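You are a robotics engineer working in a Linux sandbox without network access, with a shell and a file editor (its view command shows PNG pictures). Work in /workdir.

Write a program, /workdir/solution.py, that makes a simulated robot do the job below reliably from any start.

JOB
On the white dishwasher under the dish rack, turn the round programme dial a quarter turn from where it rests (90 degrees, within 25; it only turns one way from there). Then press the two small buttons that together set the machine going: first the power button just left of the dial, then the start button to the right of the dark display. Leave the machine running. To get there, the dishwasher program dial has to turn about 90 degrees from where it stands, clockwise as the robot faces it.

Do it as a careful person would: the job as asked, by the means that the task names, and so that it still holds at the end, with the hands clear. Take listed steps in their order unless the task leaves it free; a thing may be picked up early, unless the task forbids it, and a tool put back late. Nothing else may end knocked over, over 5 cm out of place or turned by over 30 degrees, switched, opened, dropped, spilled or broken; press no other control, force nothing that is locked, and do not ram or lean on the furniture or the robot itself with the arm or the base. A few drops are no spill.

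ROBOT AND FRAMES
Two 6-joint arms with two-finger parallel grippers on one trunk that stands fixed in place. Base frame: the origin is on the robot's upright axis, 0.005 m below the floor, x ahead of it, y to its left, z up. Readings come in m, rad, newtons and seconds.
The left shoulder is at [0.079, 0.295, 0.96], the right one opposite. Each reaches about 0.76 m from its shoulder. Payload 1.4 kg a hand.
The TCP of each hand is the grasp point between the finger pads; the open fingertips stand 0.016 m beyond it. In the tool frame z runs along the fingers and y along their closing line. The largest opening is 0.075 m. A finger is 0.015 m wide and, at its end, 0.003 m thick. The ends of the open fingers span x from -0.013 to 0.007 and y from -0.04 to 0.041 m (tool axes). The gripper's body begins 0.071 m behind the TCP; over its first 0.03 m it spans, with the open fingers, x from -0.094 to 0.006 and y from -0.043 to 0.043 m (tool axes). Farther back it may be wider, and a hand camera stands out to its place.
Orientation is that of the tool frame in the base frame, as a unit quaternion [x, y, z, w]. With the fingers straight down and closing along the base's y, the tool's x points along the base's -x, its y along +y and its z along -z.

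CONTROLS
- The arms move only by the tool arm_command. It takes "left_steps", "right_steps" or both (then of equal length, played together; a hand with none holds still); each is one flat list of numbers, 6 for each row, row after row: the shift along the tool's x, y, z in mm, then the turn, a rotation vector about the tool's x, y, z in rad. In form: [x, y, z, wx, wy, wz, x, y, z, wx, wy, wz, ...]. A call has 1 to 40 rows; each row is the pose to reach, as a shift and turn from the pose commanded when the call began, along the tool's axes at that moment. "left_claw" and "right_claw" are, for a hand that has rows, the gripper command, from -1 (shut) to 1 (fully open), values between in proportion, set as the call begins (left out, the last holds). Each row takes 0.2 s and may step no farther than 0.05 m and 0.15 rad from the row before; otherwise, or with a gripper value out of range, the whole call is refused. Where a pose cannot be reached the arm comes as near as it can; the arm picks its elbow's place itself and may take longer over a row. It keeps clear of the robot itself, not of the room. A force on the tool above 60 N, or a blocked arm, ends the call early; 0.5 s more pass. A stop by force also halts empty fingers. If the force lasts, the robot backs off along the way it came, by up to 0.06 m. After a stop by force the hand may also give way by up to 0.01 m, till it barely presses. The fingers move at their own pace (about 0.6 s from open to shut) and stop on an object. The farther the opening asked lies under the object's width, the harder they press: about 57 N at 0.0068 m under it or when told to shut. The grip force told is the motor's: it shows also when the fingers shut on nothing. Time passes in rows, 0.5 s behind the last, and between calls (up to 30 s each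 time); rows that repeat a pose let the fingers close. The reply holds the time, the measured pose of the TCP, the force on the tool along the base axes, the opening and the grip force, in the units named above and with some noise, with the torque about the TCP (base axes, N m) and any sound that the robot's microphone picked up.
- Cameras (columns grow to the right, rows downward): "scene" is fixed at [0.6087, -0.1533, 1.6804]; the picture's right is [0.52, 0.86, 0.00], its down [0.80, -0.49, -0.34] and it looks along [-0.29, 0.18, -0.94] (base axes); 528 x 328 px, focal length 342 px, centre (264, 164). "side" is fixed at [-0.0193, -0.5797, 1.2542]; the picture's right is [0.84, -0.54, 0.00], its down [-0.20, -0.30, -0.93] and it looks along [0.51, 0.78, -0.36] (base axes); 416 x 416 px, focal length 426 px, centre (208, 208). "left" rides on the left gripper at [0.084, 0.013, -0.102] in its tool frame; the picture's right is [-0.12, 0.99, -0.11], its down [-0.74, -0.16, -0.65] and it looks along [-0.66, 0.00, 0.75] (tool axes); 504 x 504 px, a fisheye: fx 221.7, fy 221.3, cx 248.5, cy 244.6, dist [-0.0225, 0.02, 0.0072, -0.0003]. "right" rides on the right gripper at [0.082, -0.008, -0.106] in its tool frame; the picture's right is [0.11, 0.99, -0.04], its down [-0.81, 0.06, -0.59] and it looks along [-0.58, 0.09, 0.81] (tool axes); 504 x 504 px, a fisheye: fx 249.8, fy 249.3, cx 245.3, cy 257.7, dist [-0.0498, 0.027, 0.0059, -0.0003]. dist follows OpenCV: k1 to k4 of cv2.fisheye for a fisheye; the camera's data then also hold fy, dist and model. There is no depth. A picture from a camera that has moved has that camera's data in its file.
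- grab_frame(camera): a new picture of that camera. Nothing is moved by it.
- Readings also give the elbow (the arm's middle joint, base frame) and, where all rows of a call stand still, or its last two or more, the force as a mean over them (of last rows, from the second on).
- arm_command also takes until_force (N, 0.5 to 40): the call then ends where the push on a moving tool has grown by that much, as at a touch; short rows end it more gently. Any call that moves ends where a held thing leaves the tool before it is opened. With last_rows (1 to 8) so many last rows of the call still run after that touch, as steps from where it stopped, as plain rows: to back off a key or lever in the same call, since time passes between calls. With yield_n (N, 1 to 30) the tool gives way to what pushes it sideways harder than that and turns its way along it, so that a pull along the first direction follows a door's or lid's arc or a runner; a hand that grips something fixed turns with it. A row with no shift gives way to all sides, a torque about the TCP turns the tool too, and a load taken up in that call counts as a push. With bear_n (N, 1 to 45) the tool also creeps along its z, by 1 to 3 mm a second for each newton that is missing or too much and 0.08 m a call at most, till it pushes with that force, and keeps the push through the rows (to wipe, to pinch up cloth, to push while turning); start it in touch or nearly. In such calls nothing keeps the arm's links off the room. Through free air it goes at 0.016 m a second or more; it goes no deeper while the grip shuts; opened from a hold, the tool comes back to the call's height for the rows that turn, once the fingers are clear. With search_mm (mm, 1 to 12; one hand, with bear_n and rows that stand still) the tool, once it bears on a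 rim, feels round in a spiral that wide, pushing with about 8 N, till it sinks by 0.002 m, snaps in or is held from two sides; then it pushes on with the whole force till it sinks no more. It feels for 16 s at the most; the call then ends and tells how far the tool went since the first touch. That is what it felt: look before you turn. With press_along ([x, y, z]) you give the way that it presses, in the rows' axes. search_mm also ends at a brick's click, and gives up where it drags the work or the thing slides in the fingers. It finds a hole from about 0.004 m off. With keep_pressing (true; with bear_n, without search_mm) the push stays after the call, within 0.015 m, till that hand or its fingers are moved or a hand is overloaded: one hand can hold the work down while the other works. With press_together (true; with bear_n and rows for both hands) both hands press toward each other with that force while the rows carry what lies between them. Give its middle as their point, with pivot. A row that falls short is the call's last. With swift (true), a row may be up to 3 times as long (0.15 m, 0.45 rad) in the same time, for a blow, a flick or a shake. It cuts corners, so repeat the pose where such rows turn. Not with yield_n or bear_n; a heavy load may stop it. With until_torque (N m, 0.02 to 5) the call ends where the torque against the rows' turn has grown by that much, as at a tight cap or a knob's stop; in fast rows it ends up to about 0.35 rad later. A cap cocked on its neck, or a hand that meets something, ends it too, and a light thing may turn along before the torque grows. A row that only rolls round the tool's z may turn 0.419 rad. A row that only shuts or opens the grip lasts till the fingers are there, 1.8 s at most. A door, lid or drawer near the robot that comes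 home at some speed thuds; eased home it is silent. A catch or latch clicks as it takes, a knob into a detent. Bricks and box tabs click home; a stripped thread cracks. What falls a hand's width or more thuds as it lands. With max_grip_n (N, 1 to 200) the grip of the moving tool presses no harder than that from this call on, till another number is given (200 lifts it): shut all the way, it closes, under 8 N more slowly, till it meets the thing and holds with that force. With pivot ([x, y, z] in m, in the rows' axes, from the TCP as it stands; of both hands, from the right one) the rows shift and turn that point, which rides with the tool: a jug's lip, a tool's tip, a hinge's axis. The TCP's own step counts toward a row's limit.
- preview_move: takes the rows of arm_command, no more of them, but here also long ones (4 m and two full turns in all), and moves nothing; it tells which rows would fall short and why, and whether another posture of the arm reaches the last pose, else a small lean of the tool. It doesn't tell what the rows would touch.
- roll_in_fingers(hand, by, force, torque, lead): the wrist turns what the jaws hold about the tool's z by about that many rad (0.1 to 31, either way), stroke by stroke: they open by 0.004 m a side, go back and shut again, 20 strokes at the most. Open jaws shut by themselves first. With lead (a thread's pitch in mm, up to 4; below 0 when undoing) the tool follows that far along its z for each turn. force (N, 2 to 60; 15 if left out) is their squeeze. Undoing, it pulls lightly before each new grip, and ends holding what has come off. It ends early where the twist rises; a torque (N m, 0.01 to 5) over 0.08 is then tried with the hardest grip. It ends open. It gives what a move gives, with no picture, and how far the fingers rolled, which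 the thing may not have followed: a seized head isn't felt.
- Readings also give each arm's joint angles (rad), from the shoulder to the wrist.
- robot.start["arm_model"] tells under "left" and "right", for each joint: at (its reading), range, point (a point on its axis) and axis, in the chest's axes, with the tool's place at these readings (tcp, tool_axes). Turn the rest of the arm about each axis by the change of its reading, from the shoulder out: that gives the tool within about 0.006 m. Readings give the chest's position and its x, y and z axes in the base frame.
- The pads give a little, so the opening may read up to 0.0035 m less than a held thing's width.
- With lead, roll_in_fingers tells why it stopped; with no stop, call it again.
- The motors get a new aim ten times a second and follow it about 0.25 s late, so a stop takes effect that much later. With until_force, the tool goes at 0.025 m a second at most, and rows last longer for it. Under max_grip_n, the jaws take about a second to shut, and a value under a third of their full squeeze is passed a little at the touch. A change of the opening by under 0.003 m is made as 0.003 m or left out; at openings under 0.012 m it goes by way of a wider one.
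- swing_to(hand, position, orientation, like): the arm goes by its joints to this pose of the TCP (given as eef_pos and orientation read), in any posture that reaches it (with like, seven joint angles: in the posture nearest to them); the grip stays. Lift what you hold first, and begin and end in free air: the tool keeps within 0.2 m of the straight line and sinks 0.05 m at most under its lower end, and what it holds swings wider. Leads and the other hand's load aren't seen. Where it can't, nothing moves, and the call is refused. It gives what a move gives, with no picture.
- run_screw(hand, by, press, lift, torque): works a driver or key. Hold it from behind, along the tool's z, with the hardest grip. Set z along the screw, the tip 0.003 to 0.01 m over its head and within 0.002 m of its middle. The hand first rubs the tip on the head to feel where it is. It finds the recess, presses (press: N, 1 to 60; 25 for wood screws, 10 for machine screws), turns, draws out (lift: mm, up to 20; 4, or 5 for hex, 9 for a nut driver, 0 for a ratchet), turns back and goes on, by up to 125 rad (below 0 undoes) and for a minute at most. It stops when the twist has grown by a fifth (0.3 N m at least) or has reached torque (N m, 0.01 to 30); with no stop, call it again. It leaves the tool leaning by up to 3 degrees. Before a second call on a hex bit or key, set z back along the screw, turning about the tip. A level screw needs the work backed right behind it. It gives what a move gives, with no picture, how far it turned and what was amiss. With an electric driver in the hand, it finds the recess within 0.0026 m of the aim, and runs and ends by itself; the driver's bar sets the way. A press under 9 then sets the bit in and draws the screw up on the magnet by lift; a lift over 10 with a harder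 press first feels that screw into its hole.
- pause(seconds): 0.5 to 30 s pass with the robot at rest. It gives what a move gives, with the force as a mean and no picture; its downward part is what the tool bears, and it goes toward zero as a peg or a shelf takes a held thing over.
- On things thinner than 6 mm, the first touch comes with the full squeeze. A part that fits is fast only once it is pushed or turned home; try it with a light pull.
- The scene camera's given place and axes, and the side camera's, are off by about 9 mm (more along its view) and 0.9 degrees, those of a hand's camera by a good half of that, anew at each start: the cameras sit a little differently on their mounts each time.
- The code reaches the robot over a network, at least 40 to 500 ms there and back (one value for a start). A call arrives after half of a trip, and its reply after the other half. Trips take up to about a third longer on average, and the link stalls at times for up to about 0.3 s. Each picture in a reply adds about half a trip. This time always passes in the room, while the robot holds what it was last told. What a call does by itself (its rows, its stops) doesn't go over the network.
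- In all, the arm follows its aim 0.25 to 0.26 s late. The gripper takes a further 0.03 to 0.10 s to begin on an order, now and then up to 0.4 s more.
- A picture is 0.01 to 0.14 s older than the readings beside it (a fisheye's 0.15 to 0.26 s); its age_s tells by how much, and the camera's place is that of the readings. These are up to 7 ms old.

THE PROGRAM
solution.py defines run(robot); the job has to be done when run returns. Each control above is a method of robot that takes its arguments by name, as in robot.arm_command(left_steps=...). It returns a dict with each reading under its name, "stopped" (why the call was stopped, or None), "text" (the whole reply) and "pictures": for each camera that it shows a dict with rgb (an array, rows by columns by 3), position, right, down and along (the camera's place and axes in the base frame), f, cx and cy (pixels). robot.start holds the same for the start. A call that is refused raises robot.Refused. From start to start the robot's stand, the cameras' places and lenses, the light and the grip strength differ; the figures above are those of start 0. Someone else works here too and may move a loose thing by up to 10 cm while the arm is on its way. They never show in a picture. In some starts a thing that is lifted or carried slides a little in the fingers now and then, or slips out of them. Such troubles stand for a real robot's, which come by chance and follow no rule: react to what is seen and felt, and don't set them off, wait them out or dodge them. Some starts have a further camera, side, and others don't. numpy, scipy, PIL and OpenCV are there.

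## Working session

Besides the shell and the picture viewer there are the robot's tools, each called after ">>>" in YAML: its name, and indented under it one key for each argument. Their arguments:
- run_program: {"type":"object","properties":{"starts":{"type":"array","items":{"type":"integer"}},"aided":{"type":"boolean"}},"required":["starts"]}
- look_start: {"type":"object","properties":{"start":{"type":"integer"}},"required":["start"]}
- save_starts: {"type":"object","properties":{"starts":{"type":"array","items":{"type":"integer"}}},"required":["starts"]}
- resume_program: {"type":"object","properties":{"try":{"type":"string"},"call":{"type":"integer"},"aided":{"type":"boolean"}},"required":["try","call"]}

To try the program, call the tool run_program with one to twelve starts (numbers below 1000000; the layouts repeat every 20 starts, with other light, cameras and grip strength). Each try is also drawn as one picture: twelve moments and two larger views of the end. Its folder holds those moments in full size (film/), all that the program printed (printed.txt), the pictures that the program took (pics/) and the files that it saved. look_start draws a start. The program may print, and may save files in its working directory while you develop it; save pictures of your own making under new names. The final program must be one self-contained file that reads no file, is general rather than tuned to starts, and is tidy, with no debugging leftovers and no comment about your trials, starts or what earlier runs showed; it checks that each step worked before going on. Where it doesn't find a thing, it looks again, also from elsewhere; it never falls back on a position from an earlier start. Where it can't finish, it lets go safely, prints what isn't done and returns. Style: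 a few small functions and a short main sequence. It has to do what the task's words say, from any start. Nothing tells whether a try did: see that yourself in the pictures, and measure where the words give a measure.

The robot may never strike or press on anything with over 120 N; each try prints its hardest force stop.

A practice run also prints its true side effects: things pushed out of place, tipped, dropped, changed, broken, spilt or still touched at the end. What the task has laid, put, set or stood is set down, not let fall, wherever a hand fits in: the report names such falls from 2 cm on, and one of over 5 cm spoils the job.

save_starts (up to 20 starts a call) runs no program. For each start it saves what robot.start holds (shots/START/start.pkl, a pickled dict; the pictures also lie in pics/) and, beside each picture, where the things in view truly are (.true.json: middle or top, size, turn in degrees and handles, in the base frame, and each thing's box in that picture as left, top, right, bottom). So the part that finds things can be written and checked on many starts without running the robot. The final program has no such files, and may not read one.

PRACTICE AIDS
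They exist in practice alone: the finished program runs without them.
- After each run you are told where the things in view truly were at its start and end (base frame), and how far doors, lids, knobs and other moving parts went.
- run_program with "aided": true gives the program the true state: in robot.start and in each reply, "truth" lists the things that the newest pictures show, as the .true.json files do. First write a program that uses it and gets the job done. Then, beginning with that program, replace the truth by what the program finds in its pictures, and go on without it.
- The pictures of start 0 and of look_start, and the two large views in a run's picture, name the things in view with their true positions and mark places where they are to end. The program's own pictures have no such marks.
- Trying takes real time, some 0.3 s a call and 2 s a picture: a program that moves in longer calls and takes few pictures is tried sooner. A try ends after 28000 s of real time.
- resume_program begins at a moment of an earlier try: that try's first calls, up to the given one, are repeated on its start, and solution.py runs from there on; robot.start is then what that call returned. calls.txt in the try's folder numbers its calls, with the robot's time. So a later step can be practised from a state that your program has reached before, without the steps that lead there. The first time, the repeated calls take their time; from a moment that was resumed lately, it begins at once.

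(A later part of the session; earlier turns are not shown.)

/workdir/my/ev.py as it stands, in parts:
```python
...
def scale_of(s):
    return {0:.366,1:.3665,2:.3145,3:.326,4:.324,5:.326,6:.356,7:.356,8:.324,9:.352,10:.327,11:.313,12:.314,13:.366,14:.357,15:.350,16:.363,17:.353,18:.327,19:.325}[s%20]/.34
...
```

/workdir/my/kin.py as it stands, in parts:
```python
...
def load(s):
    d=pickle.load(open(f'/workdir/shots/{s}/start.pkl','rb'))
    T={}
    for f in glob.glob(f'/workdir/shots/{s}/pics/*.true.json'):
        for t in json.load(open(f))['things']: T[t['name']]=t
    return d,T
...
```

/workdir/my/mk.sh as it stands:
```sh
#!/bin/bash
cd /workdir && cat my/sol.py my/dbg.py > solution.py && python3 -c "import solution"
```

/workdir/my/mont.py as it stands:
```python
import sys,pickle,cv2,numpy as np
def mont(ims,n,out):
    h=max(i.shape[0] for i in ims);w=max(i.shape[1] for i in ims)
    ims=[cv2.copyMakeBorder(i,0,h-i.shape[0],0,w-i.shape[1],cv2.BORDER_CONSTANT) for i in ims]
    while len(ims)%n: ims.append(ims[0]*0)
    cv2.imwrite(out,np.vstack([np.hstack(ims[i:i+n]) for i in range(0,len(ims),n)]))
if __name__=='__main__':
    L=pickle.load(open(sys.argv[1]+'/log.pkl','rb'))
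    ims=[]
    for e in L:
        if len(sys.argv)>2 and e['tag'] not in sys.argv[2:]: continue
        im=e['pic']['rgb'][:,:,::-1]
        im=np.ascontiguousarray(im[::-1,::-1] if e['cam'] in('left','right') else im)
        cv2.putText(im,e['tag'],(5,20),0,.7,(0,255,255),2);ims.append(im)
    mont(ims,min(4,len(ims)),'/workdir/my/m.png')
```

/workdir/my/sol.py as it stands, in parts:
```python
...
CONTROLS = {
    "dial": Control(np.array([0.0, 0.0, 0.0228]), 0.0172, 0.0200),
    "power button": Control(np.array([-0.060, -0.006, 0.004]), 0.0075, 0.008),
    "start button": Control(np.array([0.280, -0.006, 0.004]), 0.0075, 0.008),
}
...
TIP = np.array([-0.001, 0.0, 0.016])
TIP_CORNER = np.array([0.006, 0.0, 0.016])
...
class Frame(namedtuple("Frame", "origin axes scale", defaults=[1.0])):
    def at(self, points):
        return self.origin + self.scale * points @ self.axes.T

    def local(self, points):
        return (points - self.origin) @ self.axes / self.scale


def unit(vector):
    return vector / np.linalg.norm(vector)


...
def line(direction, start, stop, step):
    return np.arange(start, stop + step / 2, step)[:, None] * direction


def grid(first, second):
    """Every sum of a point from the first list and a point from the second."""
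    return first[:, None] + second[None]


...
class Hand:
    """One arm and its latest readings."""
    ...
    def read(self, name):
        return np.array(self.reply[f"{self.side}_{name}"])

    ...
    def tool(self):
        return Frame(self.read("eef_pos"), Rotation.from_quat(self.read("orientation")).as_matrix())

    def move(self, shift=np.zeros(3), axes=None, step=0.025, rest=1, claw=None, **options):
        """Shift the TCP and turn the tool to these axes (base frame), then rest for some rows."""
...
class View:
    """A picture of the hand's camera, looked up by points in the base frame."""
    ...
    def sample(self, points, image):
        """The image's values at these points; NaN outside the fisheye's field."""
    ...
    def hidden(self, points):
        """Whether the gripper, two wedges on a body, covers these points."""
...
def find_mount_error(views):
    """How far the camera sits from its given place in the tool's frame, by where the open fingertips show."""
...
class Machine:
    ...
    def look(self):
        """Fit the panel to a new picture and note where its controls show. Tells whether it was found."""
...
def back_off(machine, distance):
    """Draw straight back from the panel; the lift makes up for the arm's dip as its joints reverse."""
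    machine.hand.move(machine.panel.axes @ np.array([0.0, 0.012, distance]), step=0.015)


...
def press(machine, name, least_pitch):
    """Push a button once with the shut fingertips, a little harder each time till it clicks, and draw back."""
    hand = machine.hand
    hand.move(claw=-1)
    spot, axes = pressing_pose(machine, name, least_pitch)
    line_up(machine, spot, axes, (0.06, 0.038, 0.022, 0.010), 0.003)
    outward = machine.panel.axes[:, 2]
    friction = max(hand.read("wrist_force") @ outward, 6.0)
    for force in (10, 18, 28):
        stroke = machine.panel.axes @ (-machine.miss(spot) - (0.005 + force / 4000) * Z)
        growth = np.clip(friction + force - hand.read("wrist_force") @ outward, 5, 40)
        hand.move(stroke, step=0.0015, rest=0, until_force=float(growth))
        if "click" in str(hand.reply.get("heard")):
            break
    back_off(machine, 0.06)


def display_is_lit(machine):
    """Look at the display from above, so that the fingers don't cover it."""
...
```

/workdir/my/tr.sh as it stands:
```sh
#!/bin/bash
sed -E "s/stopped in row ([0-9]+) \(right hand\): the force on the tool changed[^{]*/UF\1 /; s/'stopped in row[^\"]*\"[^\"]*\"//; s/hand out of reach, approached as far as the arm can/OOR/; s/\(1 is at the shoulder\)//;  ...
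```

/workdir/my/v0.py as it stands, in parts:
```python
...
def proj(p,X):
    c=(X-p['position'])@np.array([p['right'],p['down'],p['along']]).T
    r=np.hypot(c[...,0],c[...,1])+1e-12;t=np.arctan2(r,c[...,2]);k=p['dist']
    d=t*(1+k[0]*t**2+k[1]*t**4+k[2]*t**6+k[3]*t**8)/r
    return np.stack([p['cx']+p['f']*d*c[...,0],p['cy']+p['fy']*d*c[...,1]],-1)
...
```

```bash
cd /workdir/my && cat v0.py ev.py | head -50; cat > lay.py <<'EOF'
from kin import *
from v0 import tr
from ev import scale_of
for s in range(20):
    d,T=load(s);D=T['dishwasher program dial'];n=np.array(D['axis']);n/=np.linalg.norm(n);p=np.array(D['pivot']);r=np.array([n[1],-n[0],0]);k=scale_of(s)
    S=p+k*(0.28*r-0.006*np.array([0,0,1])-0.004*n);P=p+k*(-0.06*r-0.006*np.array([0,0,1])-0.004*n)
    def dist(x,y):
        b=np.array([0.06,y,0.96]);h=x-b;return np.hypot(np.hypot(h[0],h[1])-0.02,h[2])
    print(s,'k %.3f yaw %.1f'%(k,np.degrees(np.arctan2(n[1],n[0]))),'robot in panel',(np.array([-p@r,p@n])).round(3),(np.array([-p@r,p@n])/k).round(3),'z %.3f'%p[2],'R: S %.3f P %.3f'%(dist(S,-.3),dist(P,-.3)),'L: S %.3f P %.3f'%(dist(S,.3),dist(P,.3)))
EOF
python3 lay.py; cd ..; python3 my/mont.py runs/008_start18 18 19 20 21; cp my/m.png my/z.png;  python3 my/mont.py runs/008_start12 18 28 29 30; python3 -c "
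import cv2,numpy as np
cv2.imwrite('/workdir/my/m.png',np.vstack([cv2.imread('/workdir/my/z.png'),cv2.imread('/workdir/my/m.png')]))"
```

```text
from kin import *
from mont import *
def proj(p,X):
    c=(X-p['position'])@np.array([p['right'],p['down'],p['along']]).T
    r=np.hypot(c[...,0],c[...,1])+1e-12;t=np.arctan2(r,c[...,2]);k=p['dist']
    d=t*(1+k[0]*t**2+k[1]*t**4+k[2]*t**6+k[3]*t**8)/r
    return np.stack([p['cx']+p['f']*d*c[...,0],p['cy']+p['fy']*d*c[...,1]],-1)
def tr(s):
    d,T=load(s%20);D=T['dishwasher program dial'];n=np.array(D['axis']);n/=np.linalg.norm(n)
    return np.array(D['pivot']),np.array([[n[1],-n[0],0],[0,0,1],-n]).T
def draw(v,P,found=(),tag='',res=.0007,box=(-.29,.37,-.08,.09)):
    x,y=np.meshgrid(np.arange(box[0],box[1],res),np.arange(box[3],box[2],-res))
    pts=P.at(np.stack([x,y,0*x],-1))
    im=np.nan_to_num(v.sample(pts));im=np.dstack([im,im,im]);im[v.hidden(pts),0]+=60;im=np.clip(im,0,255).astype(np.uint8)
    e=P.local(v.eye)
    def px(p):
        p=e+(p-e)*e[2]/(e[2]-p[2]);return int(round((p[0]-box[0])/res)),int(round((box[3]-p[1])/res))
    for f in found:
        cv2.circle(im,px(f[0]),2,(0,255,0),-1);cv2.line(im,px(f[0]),px(f[0]+f[1]*f[2]),(0,0,255),1)
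    cv2.putText(im,tag,(5,20),0,.7,(0,255,255),2)
    return im
import per,time,sys
from per import *
from v0 import *
def scale_of(s):
    return {0:.366,1:.3665,2:.3145,3:.326,4:.324,5:.326,6:.356,7:.356,8:.324,9:.352,10:.327,11:.313,12:.314,13:.366,14:.357,15:.350,16:.363,17:.353,18:.327,19:.325}[s%20]/.34
def views(run,s):
    L=[e for e in pickle.load(open(f'/workdir/runs/{run}_start{s}/log.pkl','rb')) if e['cam']=='right']
    def mk(e,m): r=e['read'];return View(e['pic'],Frame(np.array(r['right_eef_pos']),Rot.from_quat(r['right_orientation']).as_matrix()),r['right_gripper_width'],m)
    m=mount_error([mk(e,np.zeros(3)) for e in L[:3]])
    return [(e['tag'],mk(e,m)) for e in L],m
RUNS=[('004',0),('004',4)]+[('006',s) for s in (1,2,3,5,7,11)]
if __name__=='__main__':
  out={}
  for run,s in RUNS:
    V,m=views(run,s);pv,B=tr(s);T=Frame(pv,B,scale_of(s));print(s,'mount',m*1000)
    best=-1
    for dx in (-.02,0,.02):
      for dy in (-.03,-.015,0,.015,.03):
        P,f,l=fit_panel(V[0][1],Frame(T.at(np.array([dx,dy,0])),B,T.scale))
        if (abs(l)<1).sum()>best: best=(abs(l)<1).sum();Pb=P
    P=Pb
    for t,v in V:
        if t[:3]=='end':continue
        P,f,l=fit_panel(v,P);out[run,s,t]=P
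        tip=v.tool.at(.016*Z)
        if s in (3,7) and t in 'obs mid near roll grip turn2 check P0 P12 D S0 S12'.split():print('  ',t.ljust(7),len(l),(abs(l)<1).sum(),'tip true-read',((P.local(tip)-T.local(tip))*T.scale*1000).round(1),'cam',((P.local(v.eye)-T.local(v.eye))*T.scale*1000).round(1),'rot',np.degrees(Rot.from_matrix(P.axes.T@B).as_rotvec()).round(1))
  pickle.dump(out,open('fits.pkl','wb'))
0 k 1.076 yaw 39.3 robot in panel [-0.19   0.474] [-0.176  0.44 ] z 0.842 R: S 0.644 P 0.622 L: S 0.715 P 0.396
1 k 1.078 yaw 40.1 robot in panel [-0.187  0.523] [-0.173  0.485] z 0.844 R: S 0.692 P 0.673 L: S 0.725 P 0.418
2 k 0.925 yaw 40.5 robot in panel [-0.284  0.482] [-0.307  0.522] z 0.728 R: S 0.707 P 0.654 L: S 0.786 P 0.518
3 k 0.959 yaw 38.5 robot in panel [-0.282  0.471] [-0.294  0.491] z 0.741 R: S 0.685 P 0.630 L: S 0.796 P 0.514
4 k 0.953 yaw 43.8 robot in panel [-0.271  0.55 ] [-0.285  0.578] z 0.744 R: S 0.776 P 0.727 L: S 0.784 P 0.518
5 k 0.959 yaw 47.0 robot in panel [-0.239  0.511] [-0.249  0.533] z 0.753 R: S 0.744 P 0.702 L: S 0.724 P 0.454
6 k 1.047 yaw 47.8 robot in panel [-0.255  0.494] [-0.243  0.471] z 0.813 R: S 0.732 P 0.671 L: S 0.736 P 0.425
7 k 1.047 yaw 50.3 robot in panel [-0.194  0.508] [-0.185  0.485] z 0.814 R: S 0.736 P 0.701 L: S 0.672 P 0.375
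8 k 0.953 yaw 42.2 robot in panel [-0.231  0.543] [-0.243  0.57 ] z 0.732 R: S 0.752 P 0.721 L: S 0.758 P 0.500
9 k 1.035 yaw 51.5 robot in panel [-0.269  0.47 ] [-0.26   0.454] z 0.796 R: S 0.738 P 0.666 L: S 0.725 P 0.414
10 k 0.962 yaw 44.6 robot in panel [-0.274  0.503] [-0.285  0.523] z 0.752 R: S 0.738 P 0.683 L: S 0.767 P 0.489
11 k 0.921 yaw 51.5 robot in panel [-0.213  0.499] [-0.231  0.542] z 0.708 R: S 0.757 P 0.724 L: S 0.680 P 0.436
12 k 0.924 yaw 51.1 robot in panel [-0.243  0.516] [-0.263  0.559] z 0.718 R: S 0.777 P 0.733 L: S 0.711 P 0.460
13 k 1.076 yaw 39.3 robot in panel [-0.238  0.487] [-0.221  0.453] z 0.835 R: S 0.675 P 0.628 L: S 0.766 P 0.443
14 k 1.050 yaw 43.4 robot in panel [-0.232  0.539] [-0.221  0.514] z 0.818 R: S 0.742 P 0.699 L: S 0.753 P 0.453
15 k 1.029 yaw 51.1 robot in panel [-0.257  0.489] [-0.249  0.475] z 0.799 R: S 0.747 P 0.682 L: S 0.719 P 0.414
16 k 1.068 yaw 44.6 robot in panel [-0.27  0.51] [-0.253  0.478] z 0.826 R: S 0.737 P 0.671 L: S 0.775 P 0.456
17 k 1.038 yaw 50.3 robot in panel [-0.22  0.51] [-0.212  0.491] z 0.798 R: S 0.749 P 0.703 L: S 0.698 P 0.402
18 k 0.962 yaw 51.9 robot in panel [-0.237  0.511] [-0.246  0.532] z 0.743 R: S 0.771 P 0.724 L: S 0.702 P 0.436
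19 k 0.956 yaw 39.7 robot in panel [-0.236  0.476] [-0.247  0.498] z 0.753 R: S 0.675 P 0.641 L: S 0.745 P 0.470
```

View /workdir/my/m.png

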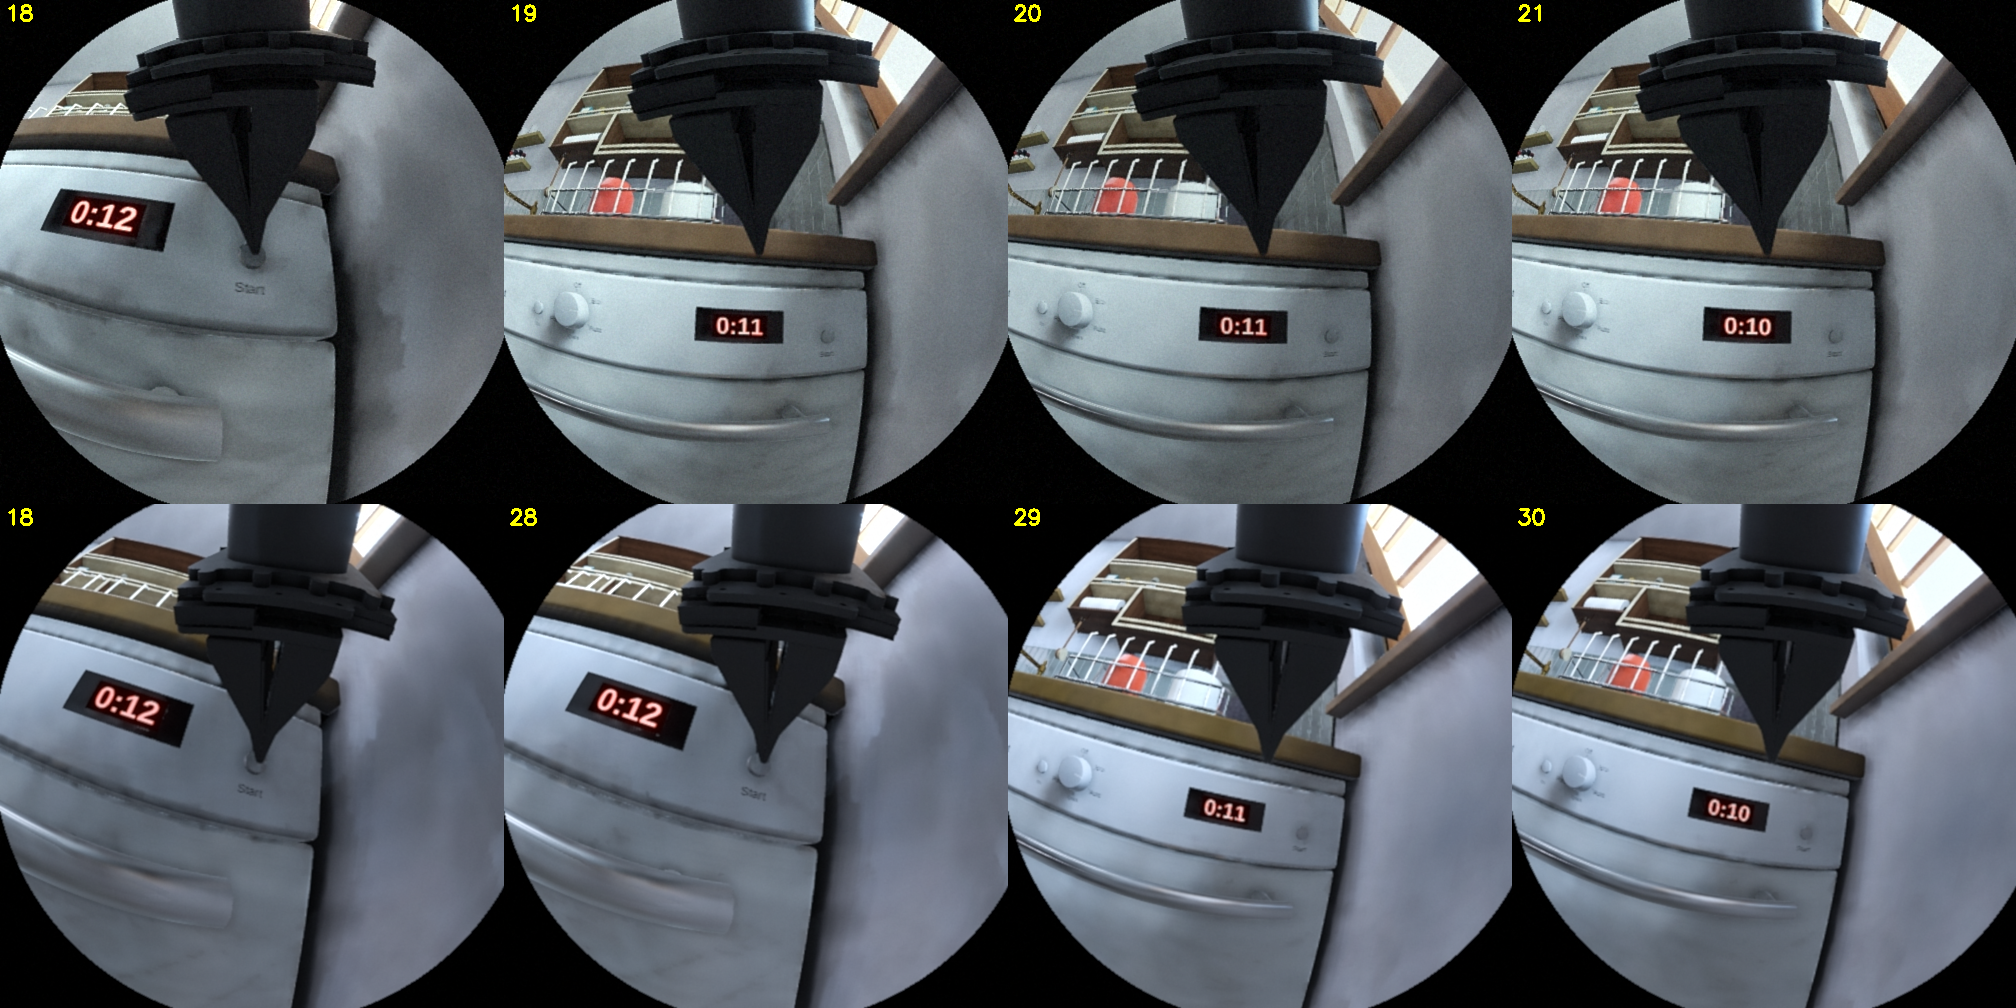

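```bash
cd /workdir/my && cat > lay2.py <<'EOF'
import numpy as np
rng=np.random.default_rng(0);N=20000
x=rng.uniform(-.285,-.185,N);d=rng.uniform(.465,.555,N);yaw=np.radians(rng.uniform(38,52,N));k=rng.uniform(.92,1.08,N);z=.775*k+rng.uniform(-.01,.01,N)+.003
n=np.c_[np.cos(yaw),np.sin(yaw)];r=np.c_[n[:,1],-n[:,0]]
S=n*(d-.004*k)[:,None]+r*(-x+.28*k)[:,None];dz=.96-(z-.006*k)
def reach(y,maxyaw):
    h=S-[.06,y];a=np.arctan2((h*r).sum(1),(h*n).sum(1));b=np.minimum(a,maxyaw)
    # wrist (J5) sits 0.186 behind the tip along the tool, 0.044 above it
    dep=np.arctan2(dz,np.linalg.norm(h,axis=1));L=np.hypot(.186,.044)
    w=h-(L*np.cos(dep))[:,None]*(n*np.cos(b)[:,None]+r*np.sin(b)[:,None])
    return np.hypot(np.linalg.norm(w,axis=1)-.02,dz-L*np.sin(dep))+L
R=reach(-.3,.42);R2=reach(-.3,.6)
print('R>',[(t,(R>t).mean().round(3),(R2>t).mean().round(3)) for t in (.76,.77,.777,.78,.784,.79)])
for my in (.5,.6,.7,.8,.9,1.0):
    L=reach(.3,my);print(my,'neither',((R>.777)&(L>.772)).mean(),((R>.783)&(L>.772)).mean())
EOF
python3 lay2.py
```

```text
R> [(0.76, np.float64(0.197), np.float64(0.197)), (0.77, np.float64(0.123), np.float64(0.123)), (0.777, np.float64(0.084), np.float64(0.084)), (0.78, np.float64(0.071), np.float64(0.071)), (0.784, np.float64(0.052), np.float64(0.052)), (0.79, np.float64(0.033), np.float64(0.033))]
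0.5 neither 0.0624 0.04405
0.6 neither 0.05095 0.03605
0.7 neither 0.038 0.0274
0.8 neither 0.02465 0.01705
0.9 neither 0.01565 0.0102
1.0 neither 0.0105 0.00655
```

```bash
cd /workdir && cp my/sol.py my/sol_v1.py && python3 - <<'EOF'
s=open('my/sol.py').read()
a=s.index('    outward = machine.panel.axes[:, 2]\n    friction')
b=s.index('    back_off(machine, 0.06)\n\n\ndef display_is_lit')
s=s[:a]+'''    inward = -machine.panel.axes[:, 2]
    hand.move(rest=7, bear_n=8, press_along=(inward @ hand.tool.axes).tolist())
    print(hand.reply["text"][-400:])
    machine.look()
'''+s[b:]
open('my/sol.py','w').write(s)
EOF
my/mk.sh
```

```text
(no output)
```

>>> run_program:
  starts: [12,18,3]

```text
start 12: the program ran to its end; ended at 112 s after 80 calls; force stops 0; side effects: none; picture: runs/009_start12/film.png
truly, at the start (base frame, m): dishwasher program dial middle [0.507, 0.241, 0.718], turned to 0.0 degrees (shut 0.0, open 240.0); dishwasher power button middle [0.469, 0.282, 0.713], slid to -0.0 (shut 0.0, open 0.002); red cup middle [0.549, 0.348, 0.89], turned -129.0 degrees; water glass middle [0.539, 0.447, 0.901], turned -129.0 degrees; water glass middle [0.594, 0.516, 0.901], turned -129.0 degrees; dish rack middle [0.657, 0.431, 0.891], turned -129.0 degrees
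truly, at the end (base frame, m): dishwasher program dial middle [0.507, 0.241, 0.718], turned to 99.5 degrees (shut 0.0, open 240.0); dishwasher power button middle [0.469, 0.282, 0.713], slid to -0.0 (shut 0.0, open 0.002); dishwasher start button middle [0.714, 0.085, 0.713], slid to -0.0 (shut 0.0, open 0.002); red cup middle [0.549, 0.348, 0.89], turned -129.0 degrees; water glass middle [0.539, 0.447, 0.901], turned -129.0 degrees; dishwasher door middle [0.563, 0.251, 0.432], turned to -0.0 degrees (shut 0.0, open 88.0); dish rack middle [0.657, 0.431, 0.891], turned -129.0 degrees
truly, parts that move: dishwasher program dial turns from 0 (shut) to 240 (open) degrees: 0 at the start, 0 to 99.5 on the way, 99.5 at the end; dishwasher power button slides from 0 (shut) to 2 (open) mm: -0 at the start, -0 to 1.9 on the way, -0 at the end; dishwasher door turns from 0 (shut) to 88 (open) degrees: -0 at the start, -0 to -0 on the way, -0 at the end; dishwasher start button slides from 0 (shut) to 2 (open) mm: -0 at the start, -0 to 0.3 on the way, -0 at the end
, 8.51]
right_ft_torque: [0.11, -0.02, -0.02]
right_gripper_width: 0.0
right_grip_force: 32.7
right_joint angles: [0.979, 1.456, 0.0, 1.103, -0.815, 1.607, -0.068]
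right_elbow: [0.2179, -0.0661, 0.9902]
right joints allow a turn about the tool's z of: [2.094, -1.92]
chest position: [-0.0005, -0.0004, 0.9601]
chest axes: [[1.0, 0.0, 0.0004], [0.0, 1.0, 0.0005], [-0.0004, -0.0005, 1.0]]
heard: click
ce: 32.8
right_joint angles: [0.543, 1.878, 0.0, 0.283, -0.508, 1.576, -0.077]
right_elbow: [0.293, -0.1599, 0.88]
right hand out of reach, approached as far as the arm can: row 4 (row 4: the arm is stretched; short by 0.0 m and 0.0 rad)
right joints allow a turn about the tool's z of: [0.0, 0.0]
chest position: [-0.0001, 0.0, 0.9601]
chest axes: [[1.0, 0.0, 0.0], [0.0, 1.0, 0.0], [0.0, 0.0, 1.0]]
angles: [0.536, 1.852, 0.0, 0.312, -0.492, 1.552, -0.082]
right_elbow: [0.295, -0.1599, 0.887]
right hand out of reach, approached as far as the arm can: row 4 (row 4: the arm is stretched; short by 0.0 m and 0.0 rad)
right joints allow a turn about the tool's z of: [0.0, 0.0]
chest position: [-0.0002, 0.0, 0.9601]
chest axes: [[1.0, 0.0, 0.0001], [0.0, 1.0, 0.0], [-0.0001, 0.0, 1.0]]
heard: click
moves 39 pics 35 failed looks 0 clicks [('twist_dial', 34.0), ('press', 52.1), ('press', 102.0)] maxF 29

start 18: the program ran to its end; ended at 85 s after 58 calls; force stops 1, the hardest at 84 N; side effects: none; picture: runs/009_start18/film.png
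truly, at the start (base frame, m): dishwasher program dial middle [0.495, 0.247, 0.743], turned to 0.0 degrees (shut 0.0, open 240.0); dishwasher power button middle [0.455, 0.29, 0.737], slid to -0.0 (shut 0.0, open 0.002); dishwasher start button middle [0.712, 0.088, 0.737], slid to -0.0 (shut 0.0, open 0.002); red cup middle [0.538, 0.359, 0.921], turned -128.0 degrees; water glass middle [0.527, 0.462, 0.933], turned -128.0 degrees; dish rack middle [0.649, 0.447, 0.922], turned -128.0 degrees; water glass middle [0.583, 0.534, 0.933], turned -128.0 degrees
truly, at the end (base frame, m): dishwasher program dial middle [0.495, 0.247, 0.743], turned to 88.1 degrees (shut 0.0, open 240.0); dishwasher power button middle [0.455, 0.29, 0.737], slid to -0.0 (shut 0.0, open 0.002); dishwasher start button middle [0.712, 0.088, 0.737], slid to -0.0 (shut 0.0, open 0.002); red cup middle [0.538, 0.359, 0.921], turned -128.0 degrees; water glass middle [0.527, 0.462, 0.933], turned -128.0 degrees; dishwasher door middle [0.553, 0.259, 0.445], turned to -0.0 degrees (shut 0.0, open 88.0); dish rack middle [0.649, 0.447, 0.922], turned -128.0 degrees
truly, parts that move: dishwasher program dial turns from 0 (shut) to 240 (open) degrees: 0 at the start, 0 to 88.1 on the way, 88.1 at the end; dishwasher power button slides from 0 (shut) to 2 (open) mm: -0 at the start, -0 to 1.9 on the way, -0 at the end; dishwasher start button slides from 0 (shut) to 2 (open) mm: -0 at the start, -0 to 1.9 on the way, -0 at the end; dishwasher door turns from 0 (shut) to 88 (open) degrees: -0 at the start, -0 to -0 on the way, -0 at the end
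6.56, 9.31]
right_ft_torque: [0.09, -0.05, 0.02]
right_gripper_width: 0.0
right_grip_force: 37.3
right_joint angles: [1.031, 1.375, 0.0, 1.126, -0.716, 1.71, -0.01]
right_elbow: [0.2032, -0.0608, 1.0111]
right joints allow a turn about the tool's z of: [1.92, -1.92]
chest position: [-0.0005, -0.0003, 0.9598]
chest axes: [[1.0, 0.0, 0.0005], [0.0, 1.0, 0.0006], [-0.0005, -0.0006, 1.0]]
heard: click
ht joints allow a turn about the tool's z of: [1.047, -0.873]
chest position: [-0.0005, -0.0001, 0.9598]
chest axes: [[1.0, 0.0001, 0.0006], [-0.0001, 1.0, 0.0003], [-0.0006, -0.0003, 1.0]]
heard: click
stops so far: 1, the hardest at 84 N
stopped in row 5 (right hand): the force on the tool passed its limit at 84 N (the readings are from after the stop); the commanded pose is now the measured one
moves 32 pics 25 failed looks 0 clicks [('twist_dial', 33.8), ('press', 54.8), ('press', 75.5)] maxF 34

start 3: the program ran to its end; ended at 75 s after 54 calls; force stops 0; side effects: none; picture: runs/009_start3/film.png
truly, at the start (base frame, m): dishwasher program dial middle [0.535, 0.066, 0.741], turned to 0.0 degrees (shut 0.0, open 240.0); dishwasher power button middle [0.507, 0.116, 0.736], slid to -0.0 (shut 0.0, open 0.002); water glass middle [0.617, 0.268, 0.931], turned -142.0 degrees; washing-up liquid middle [0.611, 0.763, 0.931], turned -72.0 degrees; water glass middle [0.689, 0.324, 0.931], turned -142.0 degrees; cold tap lever middle [0.564, 0.842, 0.926], turned to 0.0 degrees (shut 0.0, open 90.0); soda crystals jar middle [0.747, 0.598, 0.962], turned -43.0 degrees; red cup middle [0.604, 0.165, 0.919], turned -142.0 degrees; water glass middle [0.76, 0.38, 0.931], turned -142.0 degrees
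truly, at the end (base frame, m): dishwasher program dial middle [0.535, 0.066, 0.741], turned to 88.8 degrees (shut 0.0, open 240.0); dishwasher power button middle [0.507, 0.116, 0.736], slid to -0.0 (shut 0.0, open 0.002); dishwasher start button middle [0.709, -0.14, 0.736], slid to -0.0 (shut 0.0, open 0.002); red cup middle [0.604, 0.165, 0.919], turned -142.0 degrees; dishwasher door middle [0.594, 0.063, 0.444], turned to -0.0 degrees (shut 0.0, open 88.0); water glass middle [0.617, 0.268, 0.931], turned -142.0 degrees; dish rack middle [0.733, 0.226, 0.92], turned -142.0 degrees
truly, parts that move: dishwasher program dial turns from 0 (shut) to 240 (open) degrees: 0 at the start, 0 to 88.8 on the way, 88.8 at the end; dishwasher power button slides from 0 (shut) to 2 (open) mm: -0 at the start, -0 to 1.9 on the way, -0 at the end; cold tap lever turns from 0 (shut) to 90 (open) degrees: 0 at the start, 0 to 0 on the way, 0 at the end; dishwasher start button slides from 0 (shut) to 2 (open) mm: -0 at the start, -0 to 1.9 on the way, -0 at the end; dishwasher door turns from 0 (shut) to 88 (open) degrees: -0 at the start, -0 to -0 on the way, -0 at the end
, -8.0, 7.35]
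right_ft_torque: [0.07, -0.01, -0.05]
right_gripper_width: 0.0
right_grip_force: 38.3
right_joint angles: [0.798, 1.148, 0.0, 1.806, -1.229, 1.677, 0.0]
right_elbow: [0.242, -0.113, 1.0678]
right joints allow a turn about the tool's z of: [1.92, -1.92]
chest position: [-0.0004, -0.0002, 0.9601]
chest axes: [[1.0, 0.0, 0.0003], [0.0, 1.0, 0.0002], [-0.0003, -0.0002, 1.0]]
heard: click
 [-13.62, -4.38, 7.63]
right_ft_torque: [-0.06, 0.08, 0.06]
right_gripper_width: 0.0
right_grip_force: 38.2
right_joint angles: [0.243, 1.283, 0.0, 1.525, -1.143, 1.548, -0.03]
right_elbow: [0.325, -0.2341, 1.035]
right joints allow a turn about the tool's z of: [2.094, -1.92]
chest position: [-0.0005, 0.0, 0.9601]
chest axes: [[1.0, 0.0, 0.0005], [0.0, 1.0, 0.0], [-0.0005, 0.0, 1.0]]
heard: click
moves 31 pics 23 failed looks 0 clicks [('twist_dial', 31.3), ('press', 48.3), ('press', 66.6)] maxF 24
```

```bash
cd /workdir && for s in 12 18 3; do echo == $s; my/tr.sh runs/009_start$s | grep -B2 -A1 -E "press cmd.*(heard|OOR)" | cut -c1-230; done; python3 - <<'EOF'
import pickle
for s in (12,18,3):
    for m in pickle.load(open(f'/workdir/runs/009_start{s}/moves.pkl','rb')):
        if m['r'].get('heard') and 'press' in m['tag']: print(s,{k:v for k,v in m['r'].items() if 'mean' in k and 'right' in k})
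EOF
```

```text
== 12
 49.4 press/line_up cmd [ 3.4 -1.6 -11.4] err [ 0.3 -1.2 -0.4] at [-56.5 -5.8 13.4] F [0.1 4.6 7.6] w 0.0 j [ 1.14 -0.84] 
 look 13 True 0.2s at [-57.3 -4.9 13. ] s 0.945 [13, 4, 0]
 52.1 press cmd [0. 0. 0.] err [ 0. -0.7 -4.3] at [-57.3 -5.6 8.7] F [ 1. 13.4 25.9] w 0.0 j [ 1.1 -0.82] {'heard': 'click'}
 look 14 True 0.3s at [-57.3 -4.8 9. ] s 0.945 [14, 4, 0]
--
 71.4 press/line_up cmd [ -5.2 0.3 -14.3] err [ 0.2 -0.7 -0.1] at [263.3 -4.6 13.6] F [-2.6 4.6 7.6] w 0.0 j [ 0.63 -0.7 ] 
 look 19 True 0.2s at [262.1 -4.6 15. ] s 0.945 [15, 4, 4]
 73.4 press cmd [0. 0. 0.] err [ 1. -1.9 -10.2] at [263.2 -6.5 4.9] F [-0.8 2.9 2.6] w 0.0 j [ 0.28 -0.51] {'right OOR': 'row 4 (row 4: the arm is stretched; short by 0.0 m and 0.0 rad)'}
 look 20 True 0.2s at [259.8 -5.6 11.1] s 0.945 [15, 4, 4]
--
100.1 press/line_up cmd [ -5.8 -0.2 -15.5] err [ 0. 0.3 -0.9] at [263.3 -3.8 12.9] F [-2.9 5. 7.7] w 0.0 j [ 0.63 -0.66] 
 look 30 True 0.2s at [261.6 -4.3 14.4] s 0.945 [16, 4, 8]
102.0 press cmd [0. 0. 0.] err [ 2. -0.5 -9.8] at [263.7 -4.8 4.6] F [-1. 3.4 3.7] w 0.0 j [ 0.31 -0.49] {'right OOR': 'row 4 (row 4: the arm is stretched; short by 0.0 m and 0.0 rad)', 'heard': 'click'}
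 look 31 True 0.3s at [259.5 -5.1 10.3] s 0.945 [16, 4, 8]
== 18
 52.1 press/line_up cmd [ 4.1 -0. -12. ] err [-0.7 -0.2 0.1] at [-59.3 -5. 14. ] F [-0.1 3.3 6.5] w 0.0 j [ 1.19 -0.77] 
 look 14 True 0.3s at [-60. -5. 14.1] s 0.976 [14, 4, 0]
 54.8 press cmd [0. 0. 0.] err [-0.5 -0.7 -6.5] at [-60.4 -5.9 7.6] F [ 2.9 14.5 30.6] w 0.0 j [ 1.13 -0.72] {'heard': 'click'}
 look 15 True 0.2s at [-60.6 -4.2 8.2] s 0.976 [15, 4, 0]
--
 73.5 press/line_up cmd [ -2.1 0.4 -12. ] err [ 0.4 -0.7 -0.5] at [272.4 -4.9 13.4] F [-4.7 9.1 14.7] w 0.0 j [ 0.72 -0.73] 
 look 20 True 0.2s at [272.7 -4.4 13.9] s 0.976 [16, 4, 3]
 75.5 press cmd [0. 0. 0.] err [ 2.3 -0.6 -6.8] at [274.8 -4.2 7. ] F [-2.9 3.1 12.9] w 0.0 j [ 0.56 -0.72] stopped in row 5 (right hand): the force on the tool passed its limit at 84 N (the readings are from after the stop); the 
 look 21 True 0.2s at [274.2 -4.1 7.3] s 0.976 [16, 4, 3]
== 3
 45.7 press/line_up cmd [ 0.8 -1.9 -11.5] err [ 0.3 -0.4 0.5] at [-58.1 -4.3 14.3] F [0.2 3.1 3.1] w 0.0 j [ 1.84 -1.26] 
 look 13 True 0.3s at [-58.1 -4. 14.6] s 0.967 [13, 4, 0]
 48.3 press cmd [0. 0. 0.] err [-0.2 -0.6 -6.8] at [-58.3 -4.6 7.8] F [ 0. 9.5 13.7] w 0.0 j [ 1.81 -1.23] {'heard': 'click'}
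 look 14 True 0.2s at [-59.1 -4.2 7.6] s 0.967 [14, 4, 0]
--
 62.0 press/line_up cmd [ -6.2 -2.5 -13.6] err [ 0. -0.9 1.1] at [268.9 -4.8 15. ] F [-0.6 3.3 3.4] w 0.0 j [ 1.57 -1.17] 
 look 19 True 2.3s at [268.9 -5.2 15.4] s 0.967 [15, 4, 2]
 66.6 press cmd [0. 0. 0.] err [ 0.2 -0.3 -7.5] at [269.2 -5.4 7.9] F [-7.1 13.6 18.8] w 0.0 j [ 1.52 -1.14] {'heard': 'click'}
 look 20 True 2.0s at [269.2 -4.3 7.9] s 0.967 [15, 4, 2]
12 {'right_mean force': [-10.48, -14.67, 8.51]}
12 {'right_mean force': [-9.25, -5.97, 6.15]}
18 {'right_mean force': [-11.32, -16.56, 9.31]}
18 {'right_mean force': [-21.42, -14.22, 10.48]}
3 {'right_mean force': [-9.42, -8.0, 7.35]}
3 {'right_mean force': [-13.62, -4.38, 7.63]}
```

```bash
cd /workdir/my && cat > zoom.py <<'EOF'
import sys,pickle,cv2,numpy as np
from sol import *
from v0 import proj
from mont import mont
def zoom(run,i,half=50,k=5):
    e=pickle.load(open(f'/workdir/runs/{run}/log.pkl','rb'))[i];r=e['read'];c=e['cam']
    tool=Frame(np.array(r[c+'_eef_pos']),Rotation.from_quat(r[c+'_orientation']).as_matrix())
    p=dict(e['pic']);p['position']=np.array(p['position'])+tool.axes@e['mount'];P=Frame(*e['panel'])
    u=proj(p,tool.at(TIP_CORNER)).round().astype(int)
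    im=cv2.resize(np.ascontiguousarray(p['rgb'][u[1]-half:u[1]+half,u[0]-half:u[0]+half,::-1]),None,fx=k,fy=k,interpolation=cv2.INTER_CUBIC)
    im=np.clip(255*(im/im.max())**.7,0,255).astype(np.uint8)
    def dot(x,col):
        q=(proj(p,x)-u+half+.5)*k;cv2.circle(im,(int(q[0]),int(q[1])),1,col,-1)
    for n,cn in CONTROLS.items():
        for a in np.arange(0,6.28,.4): dot(P.at(cn.face+cn.radius*np.array([np.cos(a),np.sin(a),0])),(0,255,0))
    dot(tool.at(TIP_CORNER),(0,0,255));dot(tool.at(TIP),(0,255,255))
    im=np.ascontiguousarray(im[::-1,::-1]);cv2.putText(im,f'{run} {i}',(5,20),0,.6,(0,255,255),2)
    return im
if __name__=='__main__':
    mont([zoom(a.split(':')[0],int(a.split(':')[1])) for a in sys.argv[1:]],4,'m.png')
EOF
python3 zoom.py 009_start12:14 009_start12:20 009_start12:31 009_start18:15 009_start18:21 009_start3:13 009_start3:14 009_start3:20
for d in ../runs/00[78]_*; do grep find_mount $d/trace.txt | tail -1; done; python3 - <<'EOF'
from kin import *
d,T=load(0)
for n in T:
    if 'dishwasher' in n: print(T[n])
EOF
```

```text
      == find_mount_error [-0.0034 -0.0008  0.0041]
      == find_mount_error [ 0.0016  0.0028 -0.003 ]
      == find_mount_error [-0.0057  0.0057  0.0027]
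      == find_mount_error [-0.0043  0.0038  0.0136]
      == find_mount_error [-0.0092  0.0034  0.0063]
      == find_mount_error [ 0.0066  0.0036 -0.0067]
      == find_mount_error [-0.0074 -0.0042  0.0053]
      == find_mount_error [-0.0027  0.0002  0.0044]
{'name': 'dishwasher program dial', 'centre': [0.477, 0.145, 0.842], 'handles': [[0.475, 0.143, 0.842]], 'moves': 'turns', 'axis': [0.77, 0.63, 0.0], 'pivot': [0.487, 0.153, 0.842], 'now': 0.0, 'shut_open': [0.0, 240.0], 'box': [179, 254, 207, 286]}
{'name': 'dishwasher power button', 'centre': [0.444, 0.201, 0.835], 'handles': [[0.442, 0.2, 0.835]], 'moves': 'slides', 'axis': [0.77, 0.63, 0.0], 'now': -0.0, 'shut_open': [0.0, 0.002], 'box': [221, 237, 231, 250]}
{'name': 'dishwasher start button', 'centre': [0.676, -0.082, 0.835], 'handles': [[0.675, -0.083, 0.835]], 'moves': 'slides', 'axis': [0.77, 0.63, 0.0], 'now': -0.0, 'shut_open': [0.0, 0.002]}
```

View /workdir/my/m.png

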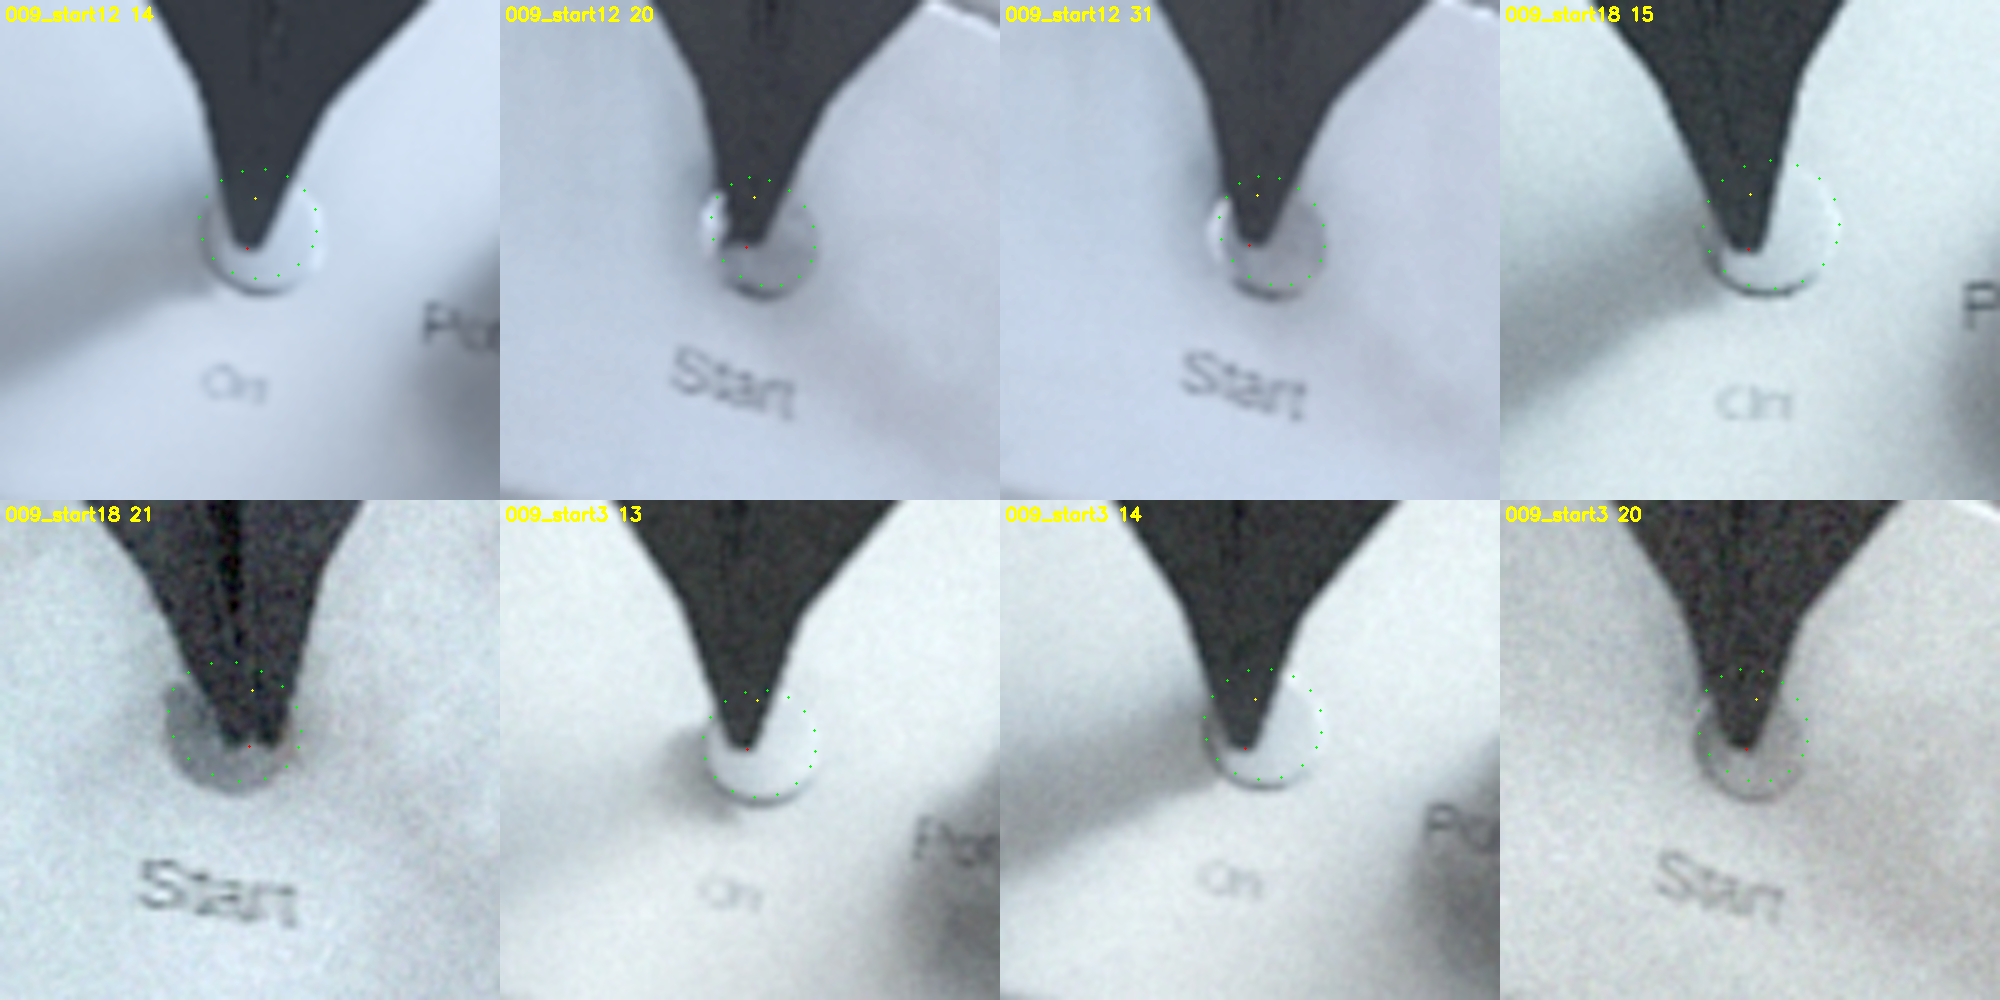

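```bash
cd /workdir/my && cat > oh.py <<'EOF'
import pickle,cv2,numpy as np
from sol import *
from v0 import proj
from mont import mont
class H: pass
def mkview(e,mount=None):
    h=H();r=e['read'];c=e['cam'];h.tool=Frame(np.array(r[c+'_eef_pos']),Rotation.from_quat(r[c+'_orientation']).as_matrix());h.read=lambda n:r[c+'_'+n]
    return View(e['pic'],h,e['mount'] if mount is None else mount)
if __name__=='__main__':
    import matplotlib;matplotlib.use('Agg');import matplotlib.pyplot as plt
    fig,ax=plt.subplots(1,2,figsize=(16,8))
    for k,run in enumerate(('007_start1','008_start18')):
        L=pickle.load(open(f'/workdir/runs/{run}/log.pkl','rb'))
        for i in (1,2,3,5,13,14,19):
            v=mkview(L[i]);P=Frame(*L[i]['panel']);e=P.local(v.eye)
            ys=np.arange(.04,.16,.0004);best=None
            pts=grid(ys[:,None]*Y,line(X,-.2,.3,.004))+.01*Z
            rgb=[np.where(v.hidden(P.at(pts)),np.nan,v.sample(P.at(pts),v.rgb[...,c])) for c in (0,2)]
            brown=np.nanmedian((rgb[0]-rgb[1])/(rgb[0]+rgb[1]+10),axis=1);g=np.nanmedian(rgb[0],axis=1)
            d=np.abs(np.gradient(ndimage.gaussian_filter1d(np.log(g+20),2)))
            for j in range(1,len(ys)-1):
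                if d[j]>=d[j-1] and d[j]>d[j+1] and d[j]>.012:
                    zz=np.array([-.03,.05]);ax[k].plot(zz,e[1]+(ys[j]-e[1])*(zz-e[2])/(.01-e[2]),c='C%d'%(i%10),lw=min(3,d[j]*30))
        ax[k].grid();ax[k].set_ylim(.04,.14)
    plt.savefig('m.png')
EOF
python3 oh.py 2>&1 | grep -v Warn | tail -3; python3 - <<'EOF'
import sys;sys.path.insert(0,'/workdir/my')
import glob,pickle,numpy as np
from sol import *
class R: pass
for side in ('right','left'):
    E=[]
    for f in glob.glob('/workdir/shots/*/start.pkl'):
        r=R();r.start=pickle.load(open(f,'rb'));h=Hand(r,side);v=View(r.start['pictures'][side],h,np.zeros(3))
        e=find_mount_error([v])
        if e is not None: E.append(np.r_[e,e@unit(TIP_CORNER-v.tool.local(v.eye))])
    E=np.array(E)*1000;print(side,len(E),np.median(E,0).round(1),E.mean(0).round(1),E.std(0).round(1))
EOF
```

```text
    import matplotlib;matplotlib.use('Agg');import matplotlib.pyplot as plt
    ^^^^^^^^^^^^^^^^^
ModuleNotFoundError: No module named 'matplotlib'
right 30 [-4.1  1.6  4.2  5.5] [-4.   1.2  3.4  5. ] [4.6 3.5 5.2 6.4]
left 22 [-3.3 -1.5  1.3  3.2] [-5.  -1.7  4.2  6.3] [6.  4.4 6.8 9. ]
```

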